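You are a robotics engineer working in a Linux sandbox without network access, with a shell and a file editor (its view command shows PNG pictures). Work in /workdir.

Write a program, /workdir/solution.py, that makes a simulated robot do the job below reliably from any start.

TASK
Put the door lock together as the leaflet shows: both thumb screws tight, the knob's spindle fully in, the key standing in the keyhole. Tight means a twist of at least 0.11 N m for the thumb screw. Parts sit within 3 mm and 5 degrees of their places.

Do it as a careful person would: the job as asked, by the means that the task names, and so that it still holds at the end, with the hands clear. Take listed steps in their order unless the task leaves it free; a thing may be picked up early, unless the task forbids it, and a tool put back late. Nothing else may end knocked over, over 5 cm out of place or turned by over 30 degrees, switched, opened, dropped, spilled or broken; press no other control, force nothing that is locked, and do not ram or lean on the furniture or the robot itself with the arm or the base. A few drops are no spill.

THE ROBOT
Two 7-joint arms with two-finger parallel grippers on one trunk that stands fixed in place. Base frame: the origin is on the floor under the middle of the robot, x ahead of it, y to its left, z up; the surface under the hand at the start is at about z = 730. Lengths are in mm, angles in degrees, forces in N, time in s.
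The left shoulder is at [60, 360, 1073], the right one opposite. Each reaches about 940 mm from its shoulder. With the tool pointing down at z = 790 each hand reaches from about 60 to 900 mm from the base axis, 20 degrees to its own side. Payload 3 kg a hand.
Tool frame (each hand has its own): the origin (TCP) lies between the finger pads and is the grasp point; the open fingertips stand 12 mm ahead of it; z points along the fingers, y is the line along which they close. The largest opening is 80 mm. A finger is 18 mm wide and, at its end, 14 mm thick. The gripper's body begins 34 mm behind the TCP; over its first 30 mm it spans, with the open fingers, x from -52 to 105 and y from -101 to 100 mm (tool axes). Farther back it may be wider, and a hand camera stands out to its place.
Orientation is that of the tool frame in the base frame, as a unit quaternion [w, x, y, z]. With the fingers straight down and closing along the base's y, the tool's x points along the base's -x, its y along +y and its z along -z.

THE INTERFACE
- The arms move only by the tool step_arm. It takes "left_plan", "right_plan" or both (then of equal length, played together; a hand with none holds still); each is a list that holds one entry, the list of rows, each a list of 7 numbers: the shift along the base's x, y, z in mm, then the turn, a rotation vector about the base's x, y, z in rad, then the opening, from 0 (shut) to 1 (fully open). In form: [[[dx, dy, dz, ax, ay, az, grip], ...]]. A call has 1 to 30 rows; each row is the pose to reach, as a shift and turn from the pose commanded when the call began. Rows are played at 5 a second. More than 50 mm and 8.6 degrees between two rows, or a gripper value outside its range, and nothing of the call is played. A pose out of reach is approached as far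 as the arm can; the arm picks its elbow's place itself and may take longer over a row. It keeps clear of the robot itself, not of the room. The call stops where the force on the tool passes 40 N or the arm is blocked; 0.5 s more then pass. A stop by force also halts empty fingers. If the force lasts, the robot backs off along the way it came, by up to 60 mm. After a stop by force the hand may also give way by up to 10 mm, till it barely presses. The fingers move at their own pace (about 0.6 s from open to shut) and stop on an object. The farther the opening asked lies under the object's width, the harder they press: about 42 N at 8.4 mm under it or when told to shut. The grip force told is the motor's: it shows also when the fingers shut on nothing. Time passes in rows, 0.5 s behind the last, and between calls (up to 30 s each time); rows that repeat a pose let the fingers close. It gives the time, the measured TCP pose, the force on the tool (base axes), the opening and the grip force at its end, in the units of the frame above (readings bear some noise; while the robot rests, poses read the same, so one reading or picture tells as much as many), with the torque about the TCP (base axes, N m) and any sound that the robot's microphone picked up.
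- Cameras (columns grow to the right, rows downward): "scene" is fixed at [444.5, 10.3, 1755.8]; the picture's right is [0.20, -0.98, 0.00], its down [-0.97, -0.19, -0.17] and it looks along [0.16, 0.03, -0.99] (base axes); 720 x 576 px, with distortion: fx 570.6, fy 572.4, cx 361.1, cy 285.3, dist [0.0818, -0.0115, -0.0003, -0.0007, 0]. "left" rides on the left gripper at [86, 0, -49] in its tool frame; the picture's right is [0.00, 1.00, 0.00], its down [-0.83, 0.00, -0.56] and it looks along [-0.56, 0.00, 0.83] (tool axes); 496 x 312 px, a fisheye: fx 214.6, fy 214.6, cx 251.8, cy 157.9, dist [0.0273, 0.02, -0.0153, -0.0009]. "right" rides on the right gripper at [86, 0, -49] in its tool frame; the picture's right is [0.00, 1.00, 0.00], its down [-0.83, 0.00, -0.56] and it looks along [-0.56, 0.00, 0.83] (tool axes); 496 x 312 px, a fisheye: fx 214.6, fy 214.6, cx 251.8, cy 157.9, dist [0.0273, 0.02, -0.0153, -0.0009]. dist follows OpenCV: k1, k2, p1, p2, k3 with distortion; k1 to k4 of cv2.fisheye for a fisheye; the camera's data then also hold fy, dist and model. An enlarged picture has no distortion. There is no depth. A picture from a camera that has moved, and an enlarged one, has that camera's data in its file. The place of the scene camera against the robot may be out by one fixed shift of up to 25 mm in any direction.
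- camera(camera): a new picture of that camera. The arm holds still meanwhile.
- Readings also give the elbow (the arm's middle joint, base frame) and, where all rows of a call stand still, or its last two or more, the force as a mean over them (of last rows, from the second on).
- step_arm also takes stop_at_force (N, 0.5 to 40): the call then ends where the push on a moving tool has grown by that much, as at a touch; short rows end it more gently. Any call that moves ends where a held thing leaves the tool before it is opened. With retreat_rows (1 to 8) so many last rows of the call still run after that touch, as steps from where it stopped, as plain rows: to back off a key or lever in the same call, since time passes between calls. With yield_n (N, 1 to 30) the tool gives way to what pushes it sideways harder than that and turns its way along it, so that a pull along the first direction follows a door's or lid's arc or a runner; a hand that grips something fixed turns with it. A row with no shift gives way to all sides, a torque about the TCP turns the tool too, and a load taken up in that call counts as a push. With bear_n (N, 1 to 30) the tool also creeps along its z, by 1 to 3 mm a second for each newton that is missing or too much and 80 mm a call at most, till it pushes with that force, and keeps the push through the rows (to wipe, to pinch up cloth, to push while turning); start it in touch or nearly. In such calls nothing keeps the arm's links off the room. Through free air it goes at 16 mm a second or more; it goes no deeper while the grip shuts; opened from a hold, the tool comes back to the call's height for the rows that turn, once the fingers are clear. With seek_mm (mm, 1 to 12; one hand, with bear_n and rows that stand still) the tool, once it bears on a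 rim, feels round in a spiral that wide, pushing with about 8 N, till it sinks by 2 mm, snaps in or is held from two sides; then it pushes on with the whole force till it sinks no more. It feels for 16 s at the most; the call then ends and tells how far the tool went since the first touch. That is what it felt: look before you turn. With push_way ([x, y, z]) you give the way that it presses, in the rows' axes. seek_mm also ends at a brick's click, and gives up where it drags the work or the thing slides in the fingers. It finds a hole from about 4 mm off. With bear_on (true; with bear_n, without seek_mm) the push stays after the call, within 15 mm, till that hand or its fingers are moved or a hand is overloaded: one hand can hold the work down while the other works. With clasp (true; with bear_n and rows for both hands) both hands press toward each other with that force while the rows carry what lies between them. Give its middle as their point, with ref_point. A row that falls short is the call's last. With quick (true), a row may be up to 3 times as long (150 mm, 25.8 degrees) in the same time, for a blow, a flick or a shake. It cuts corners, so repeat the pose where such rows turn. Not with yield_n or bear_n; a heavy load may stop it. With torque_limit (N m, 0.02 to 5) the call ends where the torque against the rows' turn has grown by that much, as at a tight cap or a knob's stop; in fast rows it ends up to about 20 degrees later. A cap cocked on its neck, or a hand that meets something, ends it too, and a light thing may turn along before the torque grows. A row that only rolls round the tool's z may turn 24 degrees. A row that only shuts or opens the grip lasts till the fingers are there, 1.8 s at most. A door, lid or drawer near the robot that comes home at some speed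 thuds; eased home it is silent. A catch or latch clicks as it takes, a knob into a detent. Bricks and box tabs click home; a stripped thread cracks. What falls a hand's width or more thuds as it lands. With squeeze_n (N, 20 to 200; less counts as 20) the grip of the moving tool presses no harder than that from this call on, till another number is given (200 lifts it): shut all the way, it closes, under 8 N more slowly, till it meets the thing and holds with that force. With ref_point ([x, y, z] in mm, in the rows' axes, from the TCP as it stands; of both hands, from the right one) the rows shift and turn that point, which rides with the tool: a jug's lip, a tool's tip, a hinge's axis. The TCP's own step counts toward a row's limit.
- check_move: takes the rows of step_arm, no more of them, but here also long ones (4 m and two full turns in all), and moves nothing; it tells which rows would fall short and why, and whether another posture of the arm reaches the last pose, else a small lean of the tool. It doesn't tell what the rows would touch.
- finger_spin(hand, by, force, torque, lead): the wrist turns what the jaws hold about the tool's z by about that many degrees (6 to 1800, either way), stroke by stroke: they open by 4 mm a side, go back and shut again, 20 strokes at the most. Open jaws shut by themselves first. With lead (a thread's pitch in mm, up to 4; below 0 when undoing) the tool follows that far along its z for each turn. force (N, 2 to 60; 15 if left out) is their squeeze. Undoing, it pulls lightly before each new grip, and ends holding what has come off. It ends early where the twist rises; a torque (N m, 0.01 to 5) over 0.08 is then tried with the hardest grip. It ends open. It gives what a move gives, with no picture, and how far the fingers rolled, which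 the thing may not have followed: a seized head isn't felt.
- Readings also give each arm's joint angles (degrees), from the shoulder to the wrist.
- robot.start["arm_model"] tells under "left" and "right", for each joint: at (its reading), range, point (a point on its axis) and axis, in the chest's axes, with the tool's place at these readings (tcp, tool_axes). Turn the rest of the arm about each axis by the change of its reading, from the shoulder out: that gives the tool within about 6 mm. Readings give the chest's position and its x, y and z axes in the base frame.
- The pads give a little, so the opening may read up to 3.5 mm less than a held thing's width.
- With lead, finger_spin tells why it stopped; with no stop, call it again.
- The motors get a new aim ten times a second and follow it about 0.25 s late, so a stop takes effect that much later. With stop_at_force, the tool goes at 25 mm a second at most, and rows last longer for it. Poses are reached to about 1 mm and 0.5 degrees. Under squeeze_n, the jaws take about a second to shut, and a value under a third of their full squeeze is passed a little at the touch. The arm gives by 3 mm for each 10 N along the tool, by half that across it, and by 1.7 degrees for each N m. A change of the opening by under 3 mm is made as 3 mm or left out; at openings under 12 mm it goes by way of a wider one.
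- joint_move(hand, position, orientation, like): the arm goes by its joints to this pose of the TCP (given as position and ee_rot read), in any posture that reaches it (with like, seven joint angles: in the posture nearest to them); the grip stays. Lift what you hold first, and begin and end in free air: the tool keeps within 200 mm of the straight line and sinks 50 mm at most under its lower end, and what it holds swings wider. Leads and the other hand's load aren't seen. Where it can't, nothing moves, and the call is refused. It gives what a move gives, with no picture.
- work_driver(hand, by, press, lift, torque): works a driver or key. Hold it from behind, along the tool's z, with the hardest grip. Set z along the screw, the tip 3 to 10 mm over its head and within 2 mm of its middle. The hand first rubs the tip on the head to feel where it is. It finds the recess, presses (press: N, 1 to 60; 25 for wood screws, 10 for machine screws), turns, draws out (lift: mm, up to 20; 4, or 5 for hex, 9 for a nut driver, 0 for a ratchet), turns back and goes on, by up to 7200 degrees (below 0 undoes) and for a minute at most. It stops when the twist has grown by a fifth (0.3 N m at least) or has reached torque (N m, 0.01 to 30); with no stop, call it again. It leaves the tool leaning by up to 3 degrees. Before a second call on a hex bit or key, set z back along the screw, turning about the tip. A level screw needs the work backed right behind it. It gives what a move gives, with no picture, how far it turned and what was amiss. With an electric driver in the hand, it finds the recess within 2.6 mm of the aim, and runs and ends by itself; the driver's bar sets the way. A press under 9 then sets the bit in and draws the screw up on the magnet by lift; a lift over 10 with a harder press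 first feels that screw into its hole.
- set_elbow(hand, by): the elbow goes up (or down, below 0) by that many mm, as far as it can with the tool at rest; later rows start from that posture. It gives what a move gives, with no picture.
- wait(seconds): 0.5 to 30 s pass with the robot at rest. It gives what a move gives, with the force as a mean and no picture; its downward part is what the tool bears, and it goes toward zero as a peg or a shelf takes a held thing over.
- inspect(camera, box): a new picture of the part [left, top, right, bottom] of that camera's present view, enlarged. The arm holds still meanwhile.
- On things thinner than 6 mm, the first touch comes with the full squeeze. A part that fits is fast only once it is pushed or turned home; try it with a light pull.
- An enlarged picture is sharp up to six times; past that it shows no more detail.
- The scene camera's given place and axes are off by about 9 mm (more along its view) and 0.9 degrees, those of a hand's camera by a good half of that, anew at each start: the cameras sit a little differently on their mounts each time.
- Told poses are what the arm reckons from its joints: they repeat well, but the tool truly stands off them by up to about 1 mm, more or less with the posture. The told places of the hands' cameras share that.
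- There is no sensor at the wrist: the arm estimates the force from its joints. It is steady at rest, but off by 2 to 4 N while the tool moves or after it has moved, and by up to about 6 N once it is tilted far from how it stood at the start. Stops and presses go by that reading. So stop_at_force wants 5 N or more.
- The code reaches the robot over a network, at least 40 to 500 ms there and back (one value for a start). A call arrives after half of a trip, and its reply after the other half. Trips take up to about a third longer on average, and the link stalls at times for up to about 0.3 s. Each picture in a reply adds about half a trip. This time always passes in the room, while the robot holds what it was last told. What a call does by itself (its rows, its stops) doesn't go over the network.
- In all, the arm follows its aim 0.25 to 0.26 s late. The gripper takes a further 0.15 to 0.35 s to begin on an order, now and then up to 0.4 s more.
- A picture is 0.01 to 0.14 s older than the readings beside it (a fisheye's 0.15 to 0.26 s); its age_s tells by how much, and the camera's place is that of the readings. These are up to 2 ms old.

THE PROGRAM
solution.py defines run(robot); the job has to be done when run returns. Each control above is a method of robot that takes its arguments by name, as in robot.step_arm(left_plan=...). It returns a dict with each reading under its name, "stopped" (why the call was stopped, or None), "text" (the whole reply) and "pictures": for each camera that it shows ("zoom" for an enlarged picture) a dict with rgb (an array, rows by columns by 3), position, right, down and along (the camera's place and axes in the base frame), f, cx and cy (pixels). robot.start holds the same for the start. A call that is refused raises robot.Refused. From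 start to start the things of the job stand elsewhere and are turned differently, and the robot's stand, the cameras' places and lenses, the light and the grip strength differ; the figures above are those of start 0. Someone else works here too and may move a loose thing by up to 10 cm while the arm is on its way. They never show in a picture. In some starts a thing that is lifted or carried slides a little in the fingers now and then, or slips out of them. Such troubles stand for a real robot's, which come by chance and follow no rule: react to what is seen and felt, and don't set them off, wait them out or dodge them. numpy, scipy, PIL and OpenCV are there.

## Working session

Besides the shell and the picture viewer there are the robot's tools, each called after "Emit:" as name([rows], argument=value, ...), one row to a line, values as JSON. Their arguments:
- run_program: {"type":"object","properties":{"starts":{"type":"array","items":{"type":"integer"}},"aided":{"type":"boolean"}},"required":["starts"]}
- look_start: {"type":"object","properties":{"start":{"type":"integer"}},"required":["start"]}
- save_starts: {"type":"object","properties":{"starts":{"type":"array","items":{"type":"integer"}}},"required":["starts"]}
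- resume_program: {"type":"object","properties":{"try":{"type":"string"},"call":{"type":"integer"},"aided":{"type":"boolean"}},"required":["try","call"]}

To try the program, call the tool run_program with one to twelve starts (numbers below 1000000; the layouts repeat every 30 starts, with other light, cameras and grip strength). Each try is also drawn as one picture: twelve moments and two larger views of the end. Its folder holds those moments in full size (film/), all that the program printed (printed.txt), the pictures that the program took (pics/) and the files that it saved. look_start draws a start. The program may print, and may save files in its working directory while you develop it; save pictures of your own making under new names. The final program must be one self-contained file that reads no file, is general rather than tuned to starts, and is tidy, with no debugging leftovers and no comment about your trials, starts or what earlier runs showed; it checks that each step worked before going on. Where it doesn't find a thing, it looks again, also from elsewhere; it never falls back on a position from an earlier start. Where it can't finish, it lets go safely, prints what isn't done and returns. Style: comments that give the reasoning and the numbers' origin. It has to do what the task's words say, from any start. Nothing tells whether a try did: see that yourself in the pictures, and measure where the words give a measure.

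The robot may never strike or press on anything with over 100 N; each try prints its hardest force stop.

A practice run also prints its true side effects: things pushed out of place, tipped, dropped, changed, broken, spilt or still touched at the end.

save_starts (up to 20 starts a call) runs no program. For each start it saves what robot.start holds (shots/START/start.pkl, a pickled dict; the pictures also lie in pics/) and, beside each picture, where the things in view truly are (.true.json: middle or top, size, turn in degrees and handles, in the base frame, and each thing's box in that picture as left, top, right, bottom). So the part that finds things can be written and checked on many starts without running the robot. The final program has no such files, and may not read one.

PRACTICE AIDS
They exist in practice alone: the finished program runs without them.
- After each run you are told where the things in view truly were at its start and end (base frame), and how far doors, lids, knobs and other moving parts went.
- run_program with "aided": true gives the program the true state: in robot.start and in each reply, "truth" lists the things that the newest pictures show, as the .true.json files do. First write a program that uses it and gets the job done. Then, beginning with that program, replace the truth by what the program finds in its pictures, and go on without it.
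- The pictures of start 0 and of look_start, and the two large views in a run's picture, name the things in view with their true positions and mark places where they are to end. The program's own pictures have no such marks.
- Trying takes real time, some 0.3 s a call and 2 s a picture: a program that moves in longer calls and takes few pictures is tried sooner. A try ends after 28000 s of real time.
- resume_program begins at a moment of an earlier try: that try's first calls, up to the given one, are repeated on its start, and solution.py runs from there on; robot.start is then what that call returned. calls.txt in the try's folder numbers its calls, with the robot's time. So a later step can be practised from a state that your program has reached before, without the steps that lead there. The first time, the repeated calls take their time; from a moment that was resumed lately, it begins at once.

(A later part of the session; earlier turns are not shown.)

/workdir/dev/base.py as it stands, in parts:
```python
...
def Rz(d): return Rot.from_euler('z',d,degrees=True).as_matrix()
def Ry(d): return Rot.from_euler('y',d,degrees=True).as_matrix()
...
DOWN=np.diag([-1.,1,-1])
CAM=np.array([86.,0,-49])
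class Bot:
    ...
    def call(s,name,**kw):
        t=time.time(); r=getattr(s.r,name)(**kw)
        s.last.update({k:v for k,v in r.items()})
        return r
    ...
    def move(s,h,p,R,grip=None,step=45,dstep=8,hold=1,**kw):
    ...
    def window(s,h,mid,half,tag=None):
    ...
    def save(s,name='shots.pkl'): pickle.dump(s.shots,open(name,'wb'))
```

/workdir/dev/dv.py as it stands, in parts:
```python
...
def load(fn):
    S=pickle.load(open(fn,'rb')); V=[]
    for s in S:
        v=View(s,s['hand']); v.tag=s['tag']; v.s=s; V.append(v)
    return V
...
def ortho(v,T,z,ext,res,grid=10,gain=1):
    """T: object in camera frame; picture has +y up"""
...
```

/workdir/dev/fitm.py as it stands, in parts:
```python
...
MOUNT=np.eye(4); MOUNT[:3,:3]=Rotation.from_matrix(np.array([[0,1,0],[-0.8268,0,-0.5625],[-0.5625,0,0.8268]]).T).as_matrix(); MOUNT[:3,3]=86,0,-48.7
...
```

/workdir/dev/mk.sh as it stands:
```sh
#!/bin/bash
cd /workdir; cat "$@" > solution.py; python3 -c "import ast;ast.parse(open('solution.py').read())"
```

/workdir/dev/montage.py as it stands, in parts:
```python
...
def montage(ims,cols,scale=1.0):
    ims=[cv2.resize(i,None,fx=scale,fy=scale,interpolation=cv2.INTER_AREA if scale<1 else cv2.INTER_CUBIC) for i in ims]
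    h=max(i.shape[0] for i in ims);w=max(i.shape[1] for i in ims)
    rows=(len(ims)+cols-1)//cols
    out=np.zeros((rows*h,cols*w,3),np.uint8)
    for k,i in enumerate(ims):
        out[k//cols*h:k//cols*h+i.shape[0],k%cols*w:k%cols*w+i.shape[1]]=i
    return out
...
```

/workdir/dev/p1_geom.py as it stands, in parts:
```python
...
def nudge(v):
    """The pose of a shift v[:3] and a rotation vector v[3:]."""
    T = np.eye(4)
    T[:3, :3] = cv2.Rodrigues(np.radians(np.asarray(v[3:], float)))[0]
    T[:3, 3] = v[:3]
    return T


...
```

```bash
cd /workdir
cp runs/008_start0/shots.pkl dev/fing0.pkl; cat > /tmp/t4.py <<'E'
exec(open('/workdir/dev/fitm.py').read())
V=load('dev/fing0.pkl'); st=pickle.load(open('dev/st.pkl','rb'))
def tool(k): return V[3*k+2].told@inv(MOUNT)
def T(i,k): return inv(V[i].told@nudge(st['X']['right']))@tool(k)
YZ=np.eye(4); YZ[:3,:3]=np.array([[0,1,0],[0,0,-1],[-1,0,0]]).T
XZ=np.eye(4); XZ[:3,:3]=np.array([[1,0,0],[0,0,-1],[0,1,0]]).T
print(inv(T(0,0))[:3,3],inv(T(6,2))[:3,3])
s=np.sign(inv(T(0,0))[0,3]); s2=np.sign(inv(T(6,2))[1,3])
ims=[ortho(V[0],T(0,0)@YZ,-s*9,[-45,45,-18,52],7,5,1.4),ortho(V[3],T(3,1)@YZ,-s*9,[-45,45,-18,52],7,5,1.4),ortho(V[6],T(6,2)@XZ,s2*30,[-45,45,-18,52],7,5,1.4),
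 ortho(V[1],T(1,0)@YZ,0,[-126,126,-20,176],2.5,20),ortho(V[7],T(7,2)@XZ,0,[-126,126,-20,176],2.5,20),np.uint8(255*(V[2].rgb[::-1,::-1,::-1]/255.)**0.6)]
cv2.imwrite('out/a.png',montage(ims,3))
E
python3 /tmp/t4.py
```

```text
[214.05   1.69   7.75] [   1.38 -214.19    6.7 ]
```

View /workdir/out/a.png

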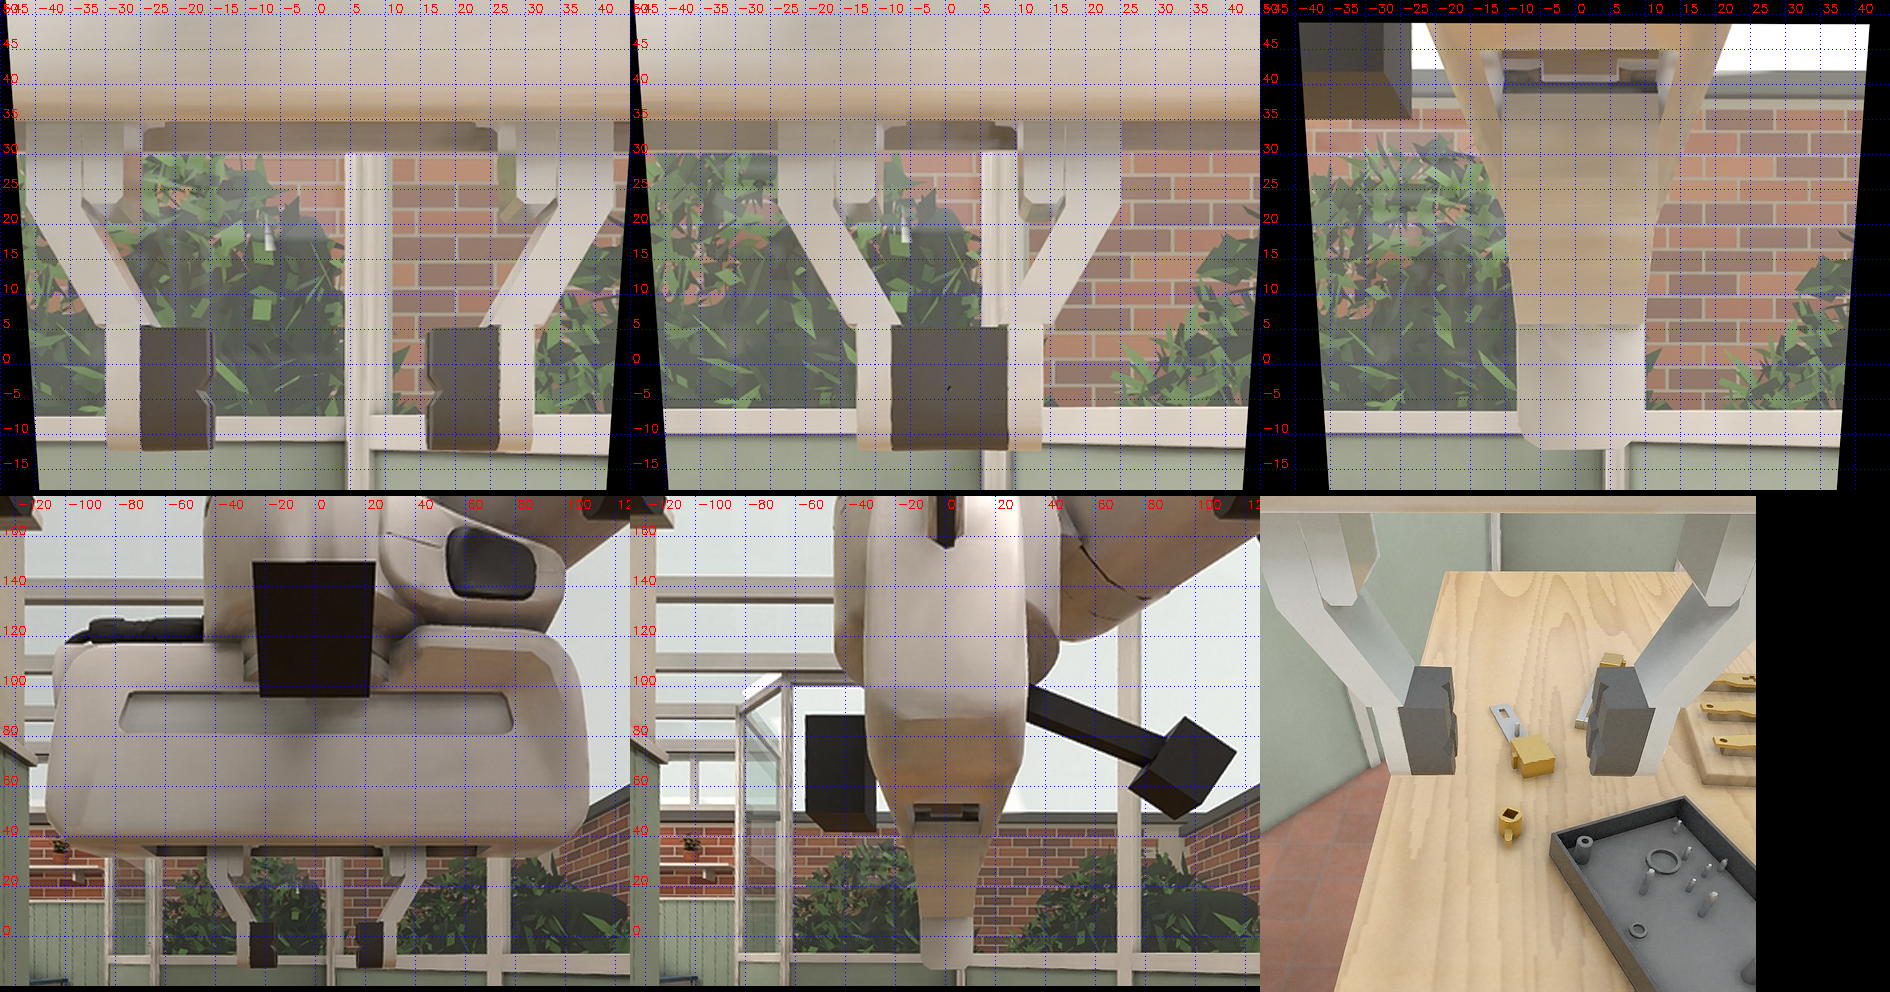

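```bash
cd /workdir
cat > dev/e5.py <<'E'
def run(robot):
    b=Bot(robot)
    def rows(h,rr,**kw): return b.call('step_arm',**{h+'_plan':[[[float(v) for v in x] for x in rr]]},**kw)
    b.move('right',[500,-450,1050],DOWN); b.move('left',[500,450,1050],DOWN)
    for h,s in (('left',1),('right',-1)):
        b.move(h,[550,s*430,1050],Rz(-s*90)@DOWN)
        R=Ry(-34.2)@Rz(180)@DOWN
        for y in (420,140):
            r=b.move(h,np.array([650,s*y,1130])-R@CAM,R,hold=2)
            if r['stopped']: print(r['text'])
            b.window(h,np.array([0,-0.2]),0.62,'wide')
            for u in (-.3,.3):
                for v in (-.5,.1): b.window(h,np.array([u,v]),0.33,'quarter')
        if h=='left': b.move(h,[500,450,1050],Rz(-90)@DOWN)
    b.save()
    if abs(robot.start['left_position'][0]-575.4)<0.3:
        h='right'; b.move(h,[600,-100,1000],Rz(90)@DOWN); b.move(h,[640,0,900],Rz(20)@DOWN,hold=3)
        rng=np.random.default_rng(0)
        def cam():
            z=robot.camera(camera=h)['pictures'][h]; return z['position'],np.array([z['right'],z['down'],z['along']]).T
        p0,A0=cam(); acc=np.zeros(3)
        for k in range(40):
            d=rng.normal(size=3)*[.4,.4,0]; mode=k//8
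            if mode==0: rr=[d]
            if mode==1: rr=[d,d,d,d]
            if mode==2: rr=[d+[0,0,3],d,d]
            if mode==3: rr=[d+[0,0,6],d+[0,0,4],d+[0,0,2],d+[0,0,1],d,d]
            if mode==4: d=d+[0,0,-4]; rr=[d*.25,d*.5,d*.75,d]
            r=rows(h,[[*x,0,0,0,1] for x in rr]); acc+=d
            p,A=cam(); print(mode,d.round(2),(p-p0-acc).round(2),np.degrees(Rot.from_matrix(A@A0.T).as_rotvec()).round(2),r[h+'_contact_force'])
E
dev/mk.sh dev/base.py dev/e5.py
```

```text
(no output)
```

Emit:
run_program(starts=[0])

```text
start 0: the program ran to its end; ended at 98 s after 112 calls; force stops 0; side effects: none; picture: runs/009_start0/film.png
truly, at the start (base frame, mm): lock case middle [726.0, 135.0, 742.0], turned -68.0 degrees; dead bolt middle [623.0, 333.0, 737.0], turned -72.0 degrees; latch bolt middle [714.0, 416.0, 737.0], turned 72.0 degrees; square-holed follower middle [616.0, 204.0, 739.0], turned 152.0 degrees; latch spring middle [756.0, -12.0, 737.0], turned 150.0 degrees; lock lever middle [829.0, 402.0, 751.0], turned -4.0 degrees; lock lever middle [825.0, 347.0, 751.0], turned -4.0 degrees; lock lever middle [822.0, 293.0, 751.0], turned -4.0 degrees; lock cover middle [792.0, -136.0, 755.0], turned 177.0 degrees; door knob middle [570.0, -193.0, 767.0], turned -126.0 degrees; iron key middle [649.0, -187.0, 774.0], turned -90.0 degrees; thumb screw middle [648.0, -97.0, 767.0], turned -90.0 degrees; thumb screw middle [648.0, -142.0, 767.0], turned -90.0 degrees; screw holder middle [649.0, -172.0, 748.0], turned -90.0 degrees; cover holder middle [775.0, -149.0, 739.0], turned -78.0 degrees; lever holder middle [829.0, 347.0, 740.0], turned -94.0 degrees
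truly, at the end (base frame, mm): lock case middle [726.0, 135.0, 742.0], turned -68.0 degrees; dead bolt middle [623.0, 333.0, 737.0], turned -72.0 degrees; latch bolt middle [714.0, 416.0, 737.0], turned 72.0 degrees; square-holed follower middle [616.0, 204.0, 739.0], turned 152.0 degrees; latch spring middle [756.0, -12.0, 737.0], turned 150.0 degrees; lock lever middle [829.0, 402.0, 751.0], turned -4.0 degrees; lock lever middle [825.0, 347.0, 751.0], turned -4.0 degrees; lock lever middle [822.0, 293.0, 751.0], turned -4.0 degrees; lock cover middle [792.0, -136.0, 755.0], turned 177.0 degrees; door knob middle [570.0, -193.0, 767.0], turned -126.0 degrees; iron key middle [649.0, -187.0, 774.0], turned -90.0 degrees; thumb screw middle [648.0, -97.0, 767.0], turned -90.0 degrees; thumb screw middle [648.0, -142.0, 767.0], turned -90.0 degrees; screw holder middle [649.0, -172.0, 748.0], turned -90.0 degrees; cover holder middle [775.0, -149.0, 739.0], turned -78.0 degrees; lock leaflet middle [999.0, 63.0, 863.0], turned -88.0 degrees
 [ 0.36  0.04 -0.  ] [0.44 0.35 0.1 ] [ 0.    0.02 -0.01] [0.5, -1.8, 0.5]
1 [-0.37 -0.18  0.  ] [0.81 0.54 0.1 ] [-0.    0.02 -0.01] [0.4, -1.7, 0.5]
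1 [-0.4  -0.08 -0.  ] [ 0.22 -0.48 -0.2 ] [-0.    0.02 -0.01] [0.7, -1.2, 0.3]
1 [0.22 0.09 0.  ] [-0.   -0.56 -0.2 ] [-0.    0.02 -0.01] [0.9, -1.1, 0.4]
1 [-0.26 -0.05  0.  ] [ 0.26 -0.51 -0.2 ] [-0.    0.02 -0.01] [0.8, -1.2, 0.4]
1 [ 0.6 -0.5  0. ] [-0.34 -0.01 -0.2 ] [-0.    0.02 -0.01] [0.9, -1.2, 0.3]
1 [0.54 0.31 0.  ] [-0.08 -0.32  0.1 ] [-0.01  0.   -0.  ] [0.6, -1.3, 0.5]
1 [-0.13  0.58  0.  ] [-0.15  0.19  0.1 ] [-0.01  0.02 -0.  ] [0.8, -1.9, 0.5]
2 [0.72 0.53 0.  ] [ 0.03 -0.33  0.1 ] [-0.    0.02 -0.01] [-0.3, -1.5, 1.9]
2 [-0.48 -0.    0.  ] [ 0.41 -0.33  0.6 ] [-0.    0.02 -0.01] [-0.3, -1.2, 1.7]
2 [-0.52  0.16  0.  ] [0.13 0.31 0.5 ] [-0.    0.02  0.  ] [-0.3, -1.6, 1.5]
2 [ 0.28 -0.47 -0.  ] [-0.05 -0.01  0.  ] [-0.    0.01 -0.01] [-0.5, -1.1, 1.3]
2 [-0.17 -0.47  0.  ] [ 0.42 -0.65  0.6 ] [-0.01  0.01 -0.01] [0.1, -0.7, 1.0]
2 [-0.2   0.13 -0.  ] [ 0.52 -0.38  0.5 ] [-0.01  0.01 -0.01] [0.7, -0.6, 0.1]
2 [0.63 0.53 0.  ] [-0.31 -0.31  0.3 ] [-0.    0.01 -0.01] [0.4, -1.2, 0.4]
2 [-0.88  0.02  0.  ] [ 0.47 -0.33  0.3 ] [-0.01  0.02 -0.01] [0.4, -0.9, 0.3]
3 [ 0.4  -0.25  0.  ] [-0.03  0.02  0.7 ] [-0.01  0.02 -0.  ] [0.7, -1.5, 0.5]
3 [-0.53 -0.26  0.  ] [0.4  0.29 0.5 ] [-0.01  0.02 -0.01] [0.9, -0.4, 1.1]
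3 [0.02 0.8  0.  ] [ 0.38 -0.52  0.2 ] [-0.01  0.02 -0.01] [0.6, 0.1, 0.9]
3 [-0.25 -0.15 -0.  ] [ 0.53 -0.26  0.7 ] [-0.01  0.02 -0.01] [0.2, -0.7, 1.0]
3 [-0.51  0.25  0.  ] [0.04 0.18 0.6 ] [-0.02  0.02 -0.02] [-0.4, -0.7, 0.4]
3 [ 0.52 -0.3   0.  ] [-0.18 -0.41  0.2 ] [-0.02  0.02 -0.  ] [0.9, -0.3, 1.4]
3 [-0.11  0.63 -0.  ] [-0.06  0.26 -0.2 ] [-0.01  0.02 -0.02] [0.0, -0.4, 0.8]
3 [-0.29  0.1   0.  ] [-0.27 -0.04  0.3 ] [-0.02  0.03 -0.01] [0.0, -0.5, 0.8]
4 [ 0.06 -0.23 -4.  ] [ 0.27 -0.81 -0.2 ] [-0.    0.02 -0.01] [-0.3, -0.5, 0.6]
4 [-0.56  0.2  -4.  ] [ 0.13 -0.41  0.2 ] [-0.02  0.03 -0.03] [0.0, -0.3, 0.8]
4 [-0.07 -0.43 -4.  ] [-0.1   0.22  0.2 ] [-0.    0.01 -0.02] [-0.5, 0.1, 0.8]
4 [-0.51 -0.29 -4.  ] [-0.09  0.4   0.2 ] [-0.02  0.02 -0.03] [-0.1, 0.3, 0.2]
4 [-0.9   0.15 -4.  ] [ 0.01 -0.25 -0.2 ] [-0.03  0.02 -0.01] [0.6, -0.1, 0.6]
4 [ 0.04 -0.03 -4.  ] [-0.14 -0.42  0.3 ] [-0.03  0.03 -0.01] [-0.2, 0.1, 0.4]
4 [ 0.28 -0.3  -4.  ] [-0.21  0.08 -0.2 ] [-0.01  0.02 -0.01] [-0.2, 0.3, 1.1]
4 [ 0.29  0.34 -4.  ] [-0.2  -0.25  0.4 ] [-0.02  0.01 -0.03] [-0.1, -0.2, 0.7]
```

```bash
cd /workdir; cp runs/009_start0/shots.pkl dev/survey0.pkl; python3 - <<'E'
import json,glob,numpy as np,re
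fs=sorted(glob.glob('runs/009_start0/pics/*_right.json'))[1:]
P=np.array([json.load(open(f))['position'] for f in fs])
L=[l for l in open('runs/009_start0/printed.txt') if re.match(r'\d \[',l)]
rng=np.random.default_rng(0); acc=np.zeros(3)
print(P[0])
for k in range(40):
    d=rng.normal(size=3)*[.4,.4,0]
    if k//8==4: d=d+[0,0,-4]
    acc+=d
    print(k//8,acc.round(2),P[k+1],end='   ' if k%2==0 else '\n')
E
```

```text
[559.3 -30.3 948.3]
0 [ 0.05 -0.05  0.  ] [559.3 -30.3 948.3]   0 [ 0.09 -0.27  0.  ] [559.3 -30.3 948.3]
0 [0.61 0.11 0.  ] [560.3 -30.3 948.4]   0 [ 0.11 -0.14  0.  ] [559.5 -30.2 948.3]
0 [-0.82 -0.23  0.  ] [558.4 -30.4 948.4]   0 [-1.12 -0.44  0.  ] [558.4 -30.4 948.4]
0 [-0.95 -0.03  0.  ] [558.4 -30.4 948.4]   0 [-0.4  -0.29  0.  ] [558.4 -30.4 948.4]
1 [-0.04 -0.25  0.  ] [559.7 -30.2 948.4]   1 [-0.41 -0.44  0.  ] [559.7 -30.2 948.4]
1 [-0.82 -0.52  0.  ] [558.7 -31.3 948.1]   1 [-0.6  -0.44  0.  ] [558.7 -31.3 948.1]
1 [-0.86 -0.49  0.  ] [558.7 -31.3 948.1]   1 [-0.26 -0.99  0.  ] [558.7 -31.3 948.1]
1 [ 0.28 -0.68  0.  ] [559.5 -31.3 948.4]   1 [ 0.15 -0.09  0.  ] [559.3 -30.2 948.4]
2 [0.87 0.43 0.  ] [560.2 -30.2 948.4]   2 [0.39 0.43 0.  ] [560.1 -30.2 948.9]
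2 [-0.13  0.59  0.  ] [559.3 -29.4 948.8]   2 [0.15 0.11 0.  ] [559.4 -30.2 948.3]
2 [-0.02 -0.35  0.  ] [559.7 -31.3 948.9]   2 [-0.22 -0.22  0.  ] [559.6 -30.9 948.8]
2 [0.41 0.31 0.  ] [559.4 -30.3 948.6]   2 [-0.47  0.33  0.  ] [559.3 -30.3 948.6]
3 [-0.07  0.08  0.  ] [559.2 -30.2 949. ]   3 [-0.6  -0.19  0.  ] [559.1 -30.2 948.8]
3 [-0.58  0.62  0.  ] [559.1 -30.2 948.5]   3 [-0.83  0.46  0.  ] [559.  -30.1 949. ]
3 [-1.34  0.72  0.  ] [558.  -29.4 948.9]   3 [-0.82  0.41  0.  ] [558.3 -30.3 948.5]
3 [-0.94  1.04  0.  ] [558.3 -29.  948.1]   3 [-1.23  1.14  0.  ] [557.8 -29.2 948.6]
4 [-1.17  0.91 -4.  ] [558.4 -30.2 944.1]   4 [-1.73  1.11 -8.  ] [557.7 -29.6 940.5]
4 [ -1.8    0.68 -12.  ] [557.4 -29.4 936.5]   4 [ -2.31   0.4  -16.  ] [556.9 -29.5 932.5]
4 [ -3.21   0.55 -20.  ] [556.1 -30.  928.1]   4 [ -3.16   0.52 -24.  ] [556.  -30.2 924.6]
4 [ -2.89   0.22 -28.  ] [556.2 -30.  920.1]   4 [ -2.6    0.55 -32.  ] [556.5 -30.  916.7]
```

```bash
cd /workdir; cat > dev/e6.py <<'E'
def run(robot):
    b=Bot(robot)
    def rows(h,rr,**kw): return b.call('step_arm',**{h+'_plan':[[[float(v) for v in x] for x in rr]]},**kw)
    h='right'; b.move(h,[640,0,900],Rz(20)@DOWN,hold=3)
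    def cam():
        z=robot.camera(camera=h)['pictures'][h]; return z['position'],np.array([z['right'],z['down'],z['along']]).T
    p0,A0=cam()
    def series(name,steps,n=1,**kw):
        out=[];acc=np.zeros(6); p0,A0=cam()
        for d in steps:
            d=np.array(d,float); r=rows(h,[[*d,1]]*n,**kw); acc+=d; p,A=cam()
            out.append([*acc[:2],*(p-p0)[:2],np.degrees(acc[5]),np.degrees(Rot.from_matrix(A@A0.T).as_rotvec())[2]])
        out=np.array(out); print(name)
        for row in out.T: 
            if np.abs(row).max()>0.03: print(' '.join('%.2f'%v for v in row))
    S=[[.15,.2,0,0,0,0]]*16+[[-.15,-.2,0,0,0,0]]*12
    series('plain',S)
    series('force',S[6:22],stop_at_force=10)
    series('yaw',[[0,0,0,0,0,0.001]]*8)
    series('with turn',[[.15,.2,0,0,0,0.01*(-1)**k] for k in range(12)])
    series('yield',S[:10],yield_n=20)
E
dev/mk.sh dev/base.py dev/e6.py
```

```text
(no output)
```

Emit:
run_program(starts=[0])

```text
start 0: the program ran to its end; ended at 79 s after 155 calls; force stops 0; side effects: none; picture: runs/010_start0/film.png
truly, at the start (base frame, mm): lock case middle [726.0, 135.0, 742.0], turned -68.0 degrees; dead bolt middle [623.0, 333.0, 737.0], turned -72.0 degrees; latch bolt middle [714.0, 416.0, 737.0], turned 72.0 degrees; square-holed follower middle [616.0, 204.0, 739.0], turned 152.0 degrees; latch spring middle [756.0, -12.0, 737.0], turned 150.0 degrees; lock lever middle [829.0, 402.0, 751.0], turned -4.0 degrees; lock lever middle [825.0, 347.0, 751.0], turned -4.0 degrees; lock lever middle [822.0, 293.0, 751.0], turned -4.0 degrees; lock cover middle [792.0, -136.0, 755.0], turned 177.0 degrees; door knob middle [570.0, -193.0, 767.0], turned -126.0 degrees; iron key middle [649.0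, -187.0, 774.0], turned -90.0 degrees; thumb screw middle [648.0, -97.0, 767.0], turned -90.0 degrees; thumb screw middle [648.0, -142.0, 767.0], turned -90.0 degrees; screw holder middle [649.0, -172.0, 748.0], turned -90.0 degrees; cover holder middle [775.0, -149.0, 739.0], turned -78.0 degrees; lever holder middle [829.0, 347.0, 740.0], turned -94.0 degrees
truly, at the end (base frame, mm): lock case middle [726.0, 135.0, 742.0], turned -68.0 degrees; dead bolt middle [623.0, 333.0, 737.0], turned -72.0 degrees; latch bolt middle [714.0, 416.0, 737.0], turned 72.0 degrees; square-holed follower middle [616.0, 204.0, 739.0], turned 152.0 degrees; latch spring middle [756.0, -12.0, 737.0], turned 150.0 degrees; lock lever middle [829.0, 402.0, 751.0], turned -4.0 degrees; lock lever middle [825.0, 347.0, 751.0], turned -4.0 degrees; lock lever middle [822.0, 293.0, 751.0], turned -4.0 degrees; lock cover middle [792.0, -136.0, 755.0], turned 177.0 degrees; door knob middle [570.0, -193.0, 767.0], turned -126.0 degrees; iron key middle [649.0, -187.0, 774.0], turned -90.0 degrees; thumb screw middle [648.0, -97.0, 767.0], turned -90.0 degrees; thumb screw middle [648.0, -142.0, 767.0], turned -90.0 degrees; screw holder middle [649.0, -172.0, 748.0], turned -90.0 degrees; cover holder middle [775.0, -149.0, 739.0], turned -78.0 degrees; lock leaflet middle [999.0, 63.0, 863.0], turned -88.0 degrees
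plain
0.15 0.30 0.45 0.60 0.75 0.90 1.05 1.20 1.35 1.50 1.65 1.80 1.95 2.10 2.25 2.40 2.25 2.10 1.95 1.80 1.65 1.50 1.35 1.20 1.05 0.90 0.75 0.60
0.20 0.40 0.60 0.80 1.00 1.20 1.40 1.60 1.80 2.00 2.20 2.40 2.60 2.80 3.00 3.20 3.00 2.80 2.60 2.40 2.20 2.00 1.80 1.60 1.40 1.20 1.00 0.80
0.00 0.00 0.00 0.70 0.70 0.70 0.70 1.50 1.50 1.50 1.50 1.50 1.10 1.10 1.10 2.10 2.10 2.10 1.20 1.20 1.40 1.40 1.40 1.40 1.40 1.00 1.00 1.00
0.00 1.00 1.00 1.30 1.30 1.30 1.30 2.40 2.40 2.40 2.40 2.40 3.30 3.20 3.20 3.50 3.50 3.50 3.20 3.20 2.00 2.00 2.00 2.00 2.00 1.70 1.70 1.70
0.00 0.01 0.01 0.01 0.02 0.02 0.02 0.02 0.02 0.02 0.02 0.02 0.03 0.03 0.03 0.02 0.02 0.02 0.01 0.01 0.02 0.01 0.01 0.01 0.01 0.02 0.03 0.03
force
0.15 0.30 0.45 0.60 0.75 0.90 1.05 1.20 1.35 1.50 1.35 1.20 1.05 0.90 0.75 0.60
0.20 0.40 0.60 0.80 1.00 1.20 1.40 1.60 1.80 2.00 1.80 1.60 1.40 1.20 1.00 0.80
0.00 0.00 0.00 0.00 0.50 0.60 0.60 0.60 0.20 0.20 0.20 0.20 0.40 0.40 0.40 0.40
0.00 0.00 0.00 0.10 0.70 0.60 0.60 0.60 1.70 1.60 1.60 1.60 0.60 0.70 0.70 0.70
-0.00 -0.00 0.00 -0.00 -0.01 -0.02 -0.02 -0.02 -0.03 -0.03 -0.04 -0.03 -0.02 -0.02 -0.02 -0.02
yaw
-0.10 -0.10 0.10 0.10 0.10 0.10 0.10 0.10
0.00 0.00 -0.70 -0.60 -0.60 -0.60 -0.60 -0.60
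0.06 0.11 0.17 0.23 0.29 0.34 0.40 0.46
-0.00 -0.00 0.50 0.49 0.49 0.49 0.49 0.49
with turn
0.15 0.30 0.45 0.60 0.75 0.90 1.05 1.20 1.35 1.50 1.65 1.80
0.20 0.40 0.60 0.80 1.00 1.20 1.40 1.60 1.80 2.00 2.20 2.40
0.40 0.00 0.40 0.10 0.40 0.20 0.60 1.10 1.20 0.80 1.40 1.00
-0.80 0.00 -0.80 0.50 -0.40 0.60 -0.10 0.70 1.10 1.80 1.00 2.00
0.57 0.00 0.57 0.00 0.57 0.00 0.57 0.00 0.57 0.00 0.57 0.00
0.50 0.01 0.51 0.01 0.53 0.02 0.52 -0.00 0.53 -0.01 0.52 -0.00
yield
0.15 0.30 0.45 0.60 0.75 0.90 1.05 1.20 1.35 1.50
0.20 0.40 0.60 0.80 1.00 1.20 1.40 1.60 1.80 2.00
0.00 0.00 -0.20 0.90 0.90 0.90 0.90 0.50 0.50 0.50
0.00 0.00 0.80 0.90 0.90 0.90 0.90 2.00 1.90 1.90
```

```bash
cd /workdir; ls -la . dev out runs | head -150
```

```text
.:
total 44
drwxr-xr-x  8 agent agent 4096 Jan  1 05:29 .
drwxr-xr-x 22 root  root  4096 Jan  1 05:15 ..
drwxr-xr-x  2 agent agent 4096 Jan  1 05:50 dev
drwxr-xr-x  2 agent agent 4096 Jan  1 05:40 out
drwxr-xr-x  2 agent agent 4096 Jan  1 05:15 pics
drwxr-xr-x 10 agent agent 4096 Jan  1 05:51 runs
drwxr-xr-x 32 agent agent 4096 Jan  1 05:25 shots
-rw-r--r--  1 agent agent 3795 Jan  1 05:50 solution.py
drwxr-xr-x  3 agent agent 4096 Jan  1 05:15 start0

dev:
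total 207124
drwxr-xr-x 2 agent agent      4096 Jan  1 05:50 .
drwxr-xr-x 8 agent agent      4096 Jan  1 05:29 ..
-rw-r--r-- 1 agent agent      2737 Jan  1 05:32 base.py
-rw-r--r-- 1 agent agent      2111 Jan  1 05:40 dv.py
-rw-r--r-- 1 agent agent      1059 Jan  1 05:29 e1.py
-rw-r--r-- 1 agent agent      1472 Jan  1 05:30 e2.py
-rw-r--r-- 1 agent agent      1669 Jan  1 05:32 e3.py
-rw-r--r-- 1 agent agent      2090 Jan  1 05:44 e4.py
-rw-r--r-- 1 agent agent      1615 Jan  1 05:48 e5.py
-rw-r--r-- 1 agent agent      1058 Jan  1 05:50 e6.py
-rw-r--r-- 1 agent agent  24375546 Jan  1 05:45 fing0.pkl
-rw-r--r-- 1 agent agent      8706 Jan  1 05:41 fitm.py
-rw-r--r-- 1 agent agent       293 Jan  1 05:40 he0.pkl
-rwxr-xr-x 1 agent agent       111 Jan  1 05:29 mk.sh
-rw-r--r-- 1 agent agent       607 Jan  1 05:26 montage.py
-rw-r--r-- 1 agent agent 172837600 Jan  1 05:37 orbit0.pkl
-rw-r--r-- 1 agent agent      7184 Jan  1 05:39 p1_geom.py
-rw-r--r-- 1 agent agent      3328 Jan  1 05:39 p2_view.py
-rw-r--r-- 1 agent agent     18932 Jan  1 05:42 st.pkl
-rw-r--r-- 1 agent agent  14772394 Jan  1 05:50 survey0.pkl

out:
total 22532
drwxr-xr-x 2 agent agent    4096 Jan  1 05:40 .
drwxr-xr-x 8 agent agent    4096 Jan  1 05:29 ..
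-rw-r--r-- 1 agent agent 2268766 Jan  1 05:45 a.png
-rw-r--r-- 1 agent agent 3414085 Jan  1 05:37 b.png
-rw-r--r-- 1 agent agent 2580777 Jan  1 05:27 l0.png
-rw-r--r-- 1 agent agent 2692022 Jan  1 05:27 l1.png
-rw-r--r-- 1 agent agent 2507564 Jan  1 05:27 l2.png
-rw-r--r-- 1 agent agent 3555487 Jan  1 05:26 m0.png
-rw-r--r-- 1 agent agent 3479728 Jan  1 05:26 m1.png
-rw-r--r-- 1 agent agent 2544271 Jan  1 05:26 m2.png

runs:
total 40
drwxr-xr-x 10 agent agent 4096 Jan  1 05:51 .
drwxr-xr-x  8 agent agent 4096 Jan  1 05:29 ..
drwxr-xr-x  3 agent agent 4096 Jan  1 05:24 002_start1
drwxr-xr-x  4 agent agent 4096 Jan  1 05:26 004_start17
drwxr-xr-x  4 agent agent 4096 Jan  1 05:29 005_start0
drwxr-xr-x  4 agent agent 4096 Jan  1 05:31 006_start0
drwxr-xr-x  4 agent agent 4096 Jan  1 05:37 007_start0
drwxr-xr-x  4 agent agent 4096 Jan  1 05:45 008_start0
drwxr-xr-x  4 agent agent 4096 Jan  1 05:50 009_start0
drwxr-xr-x  4 agent agent 4096 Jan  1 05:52 010_start0
```

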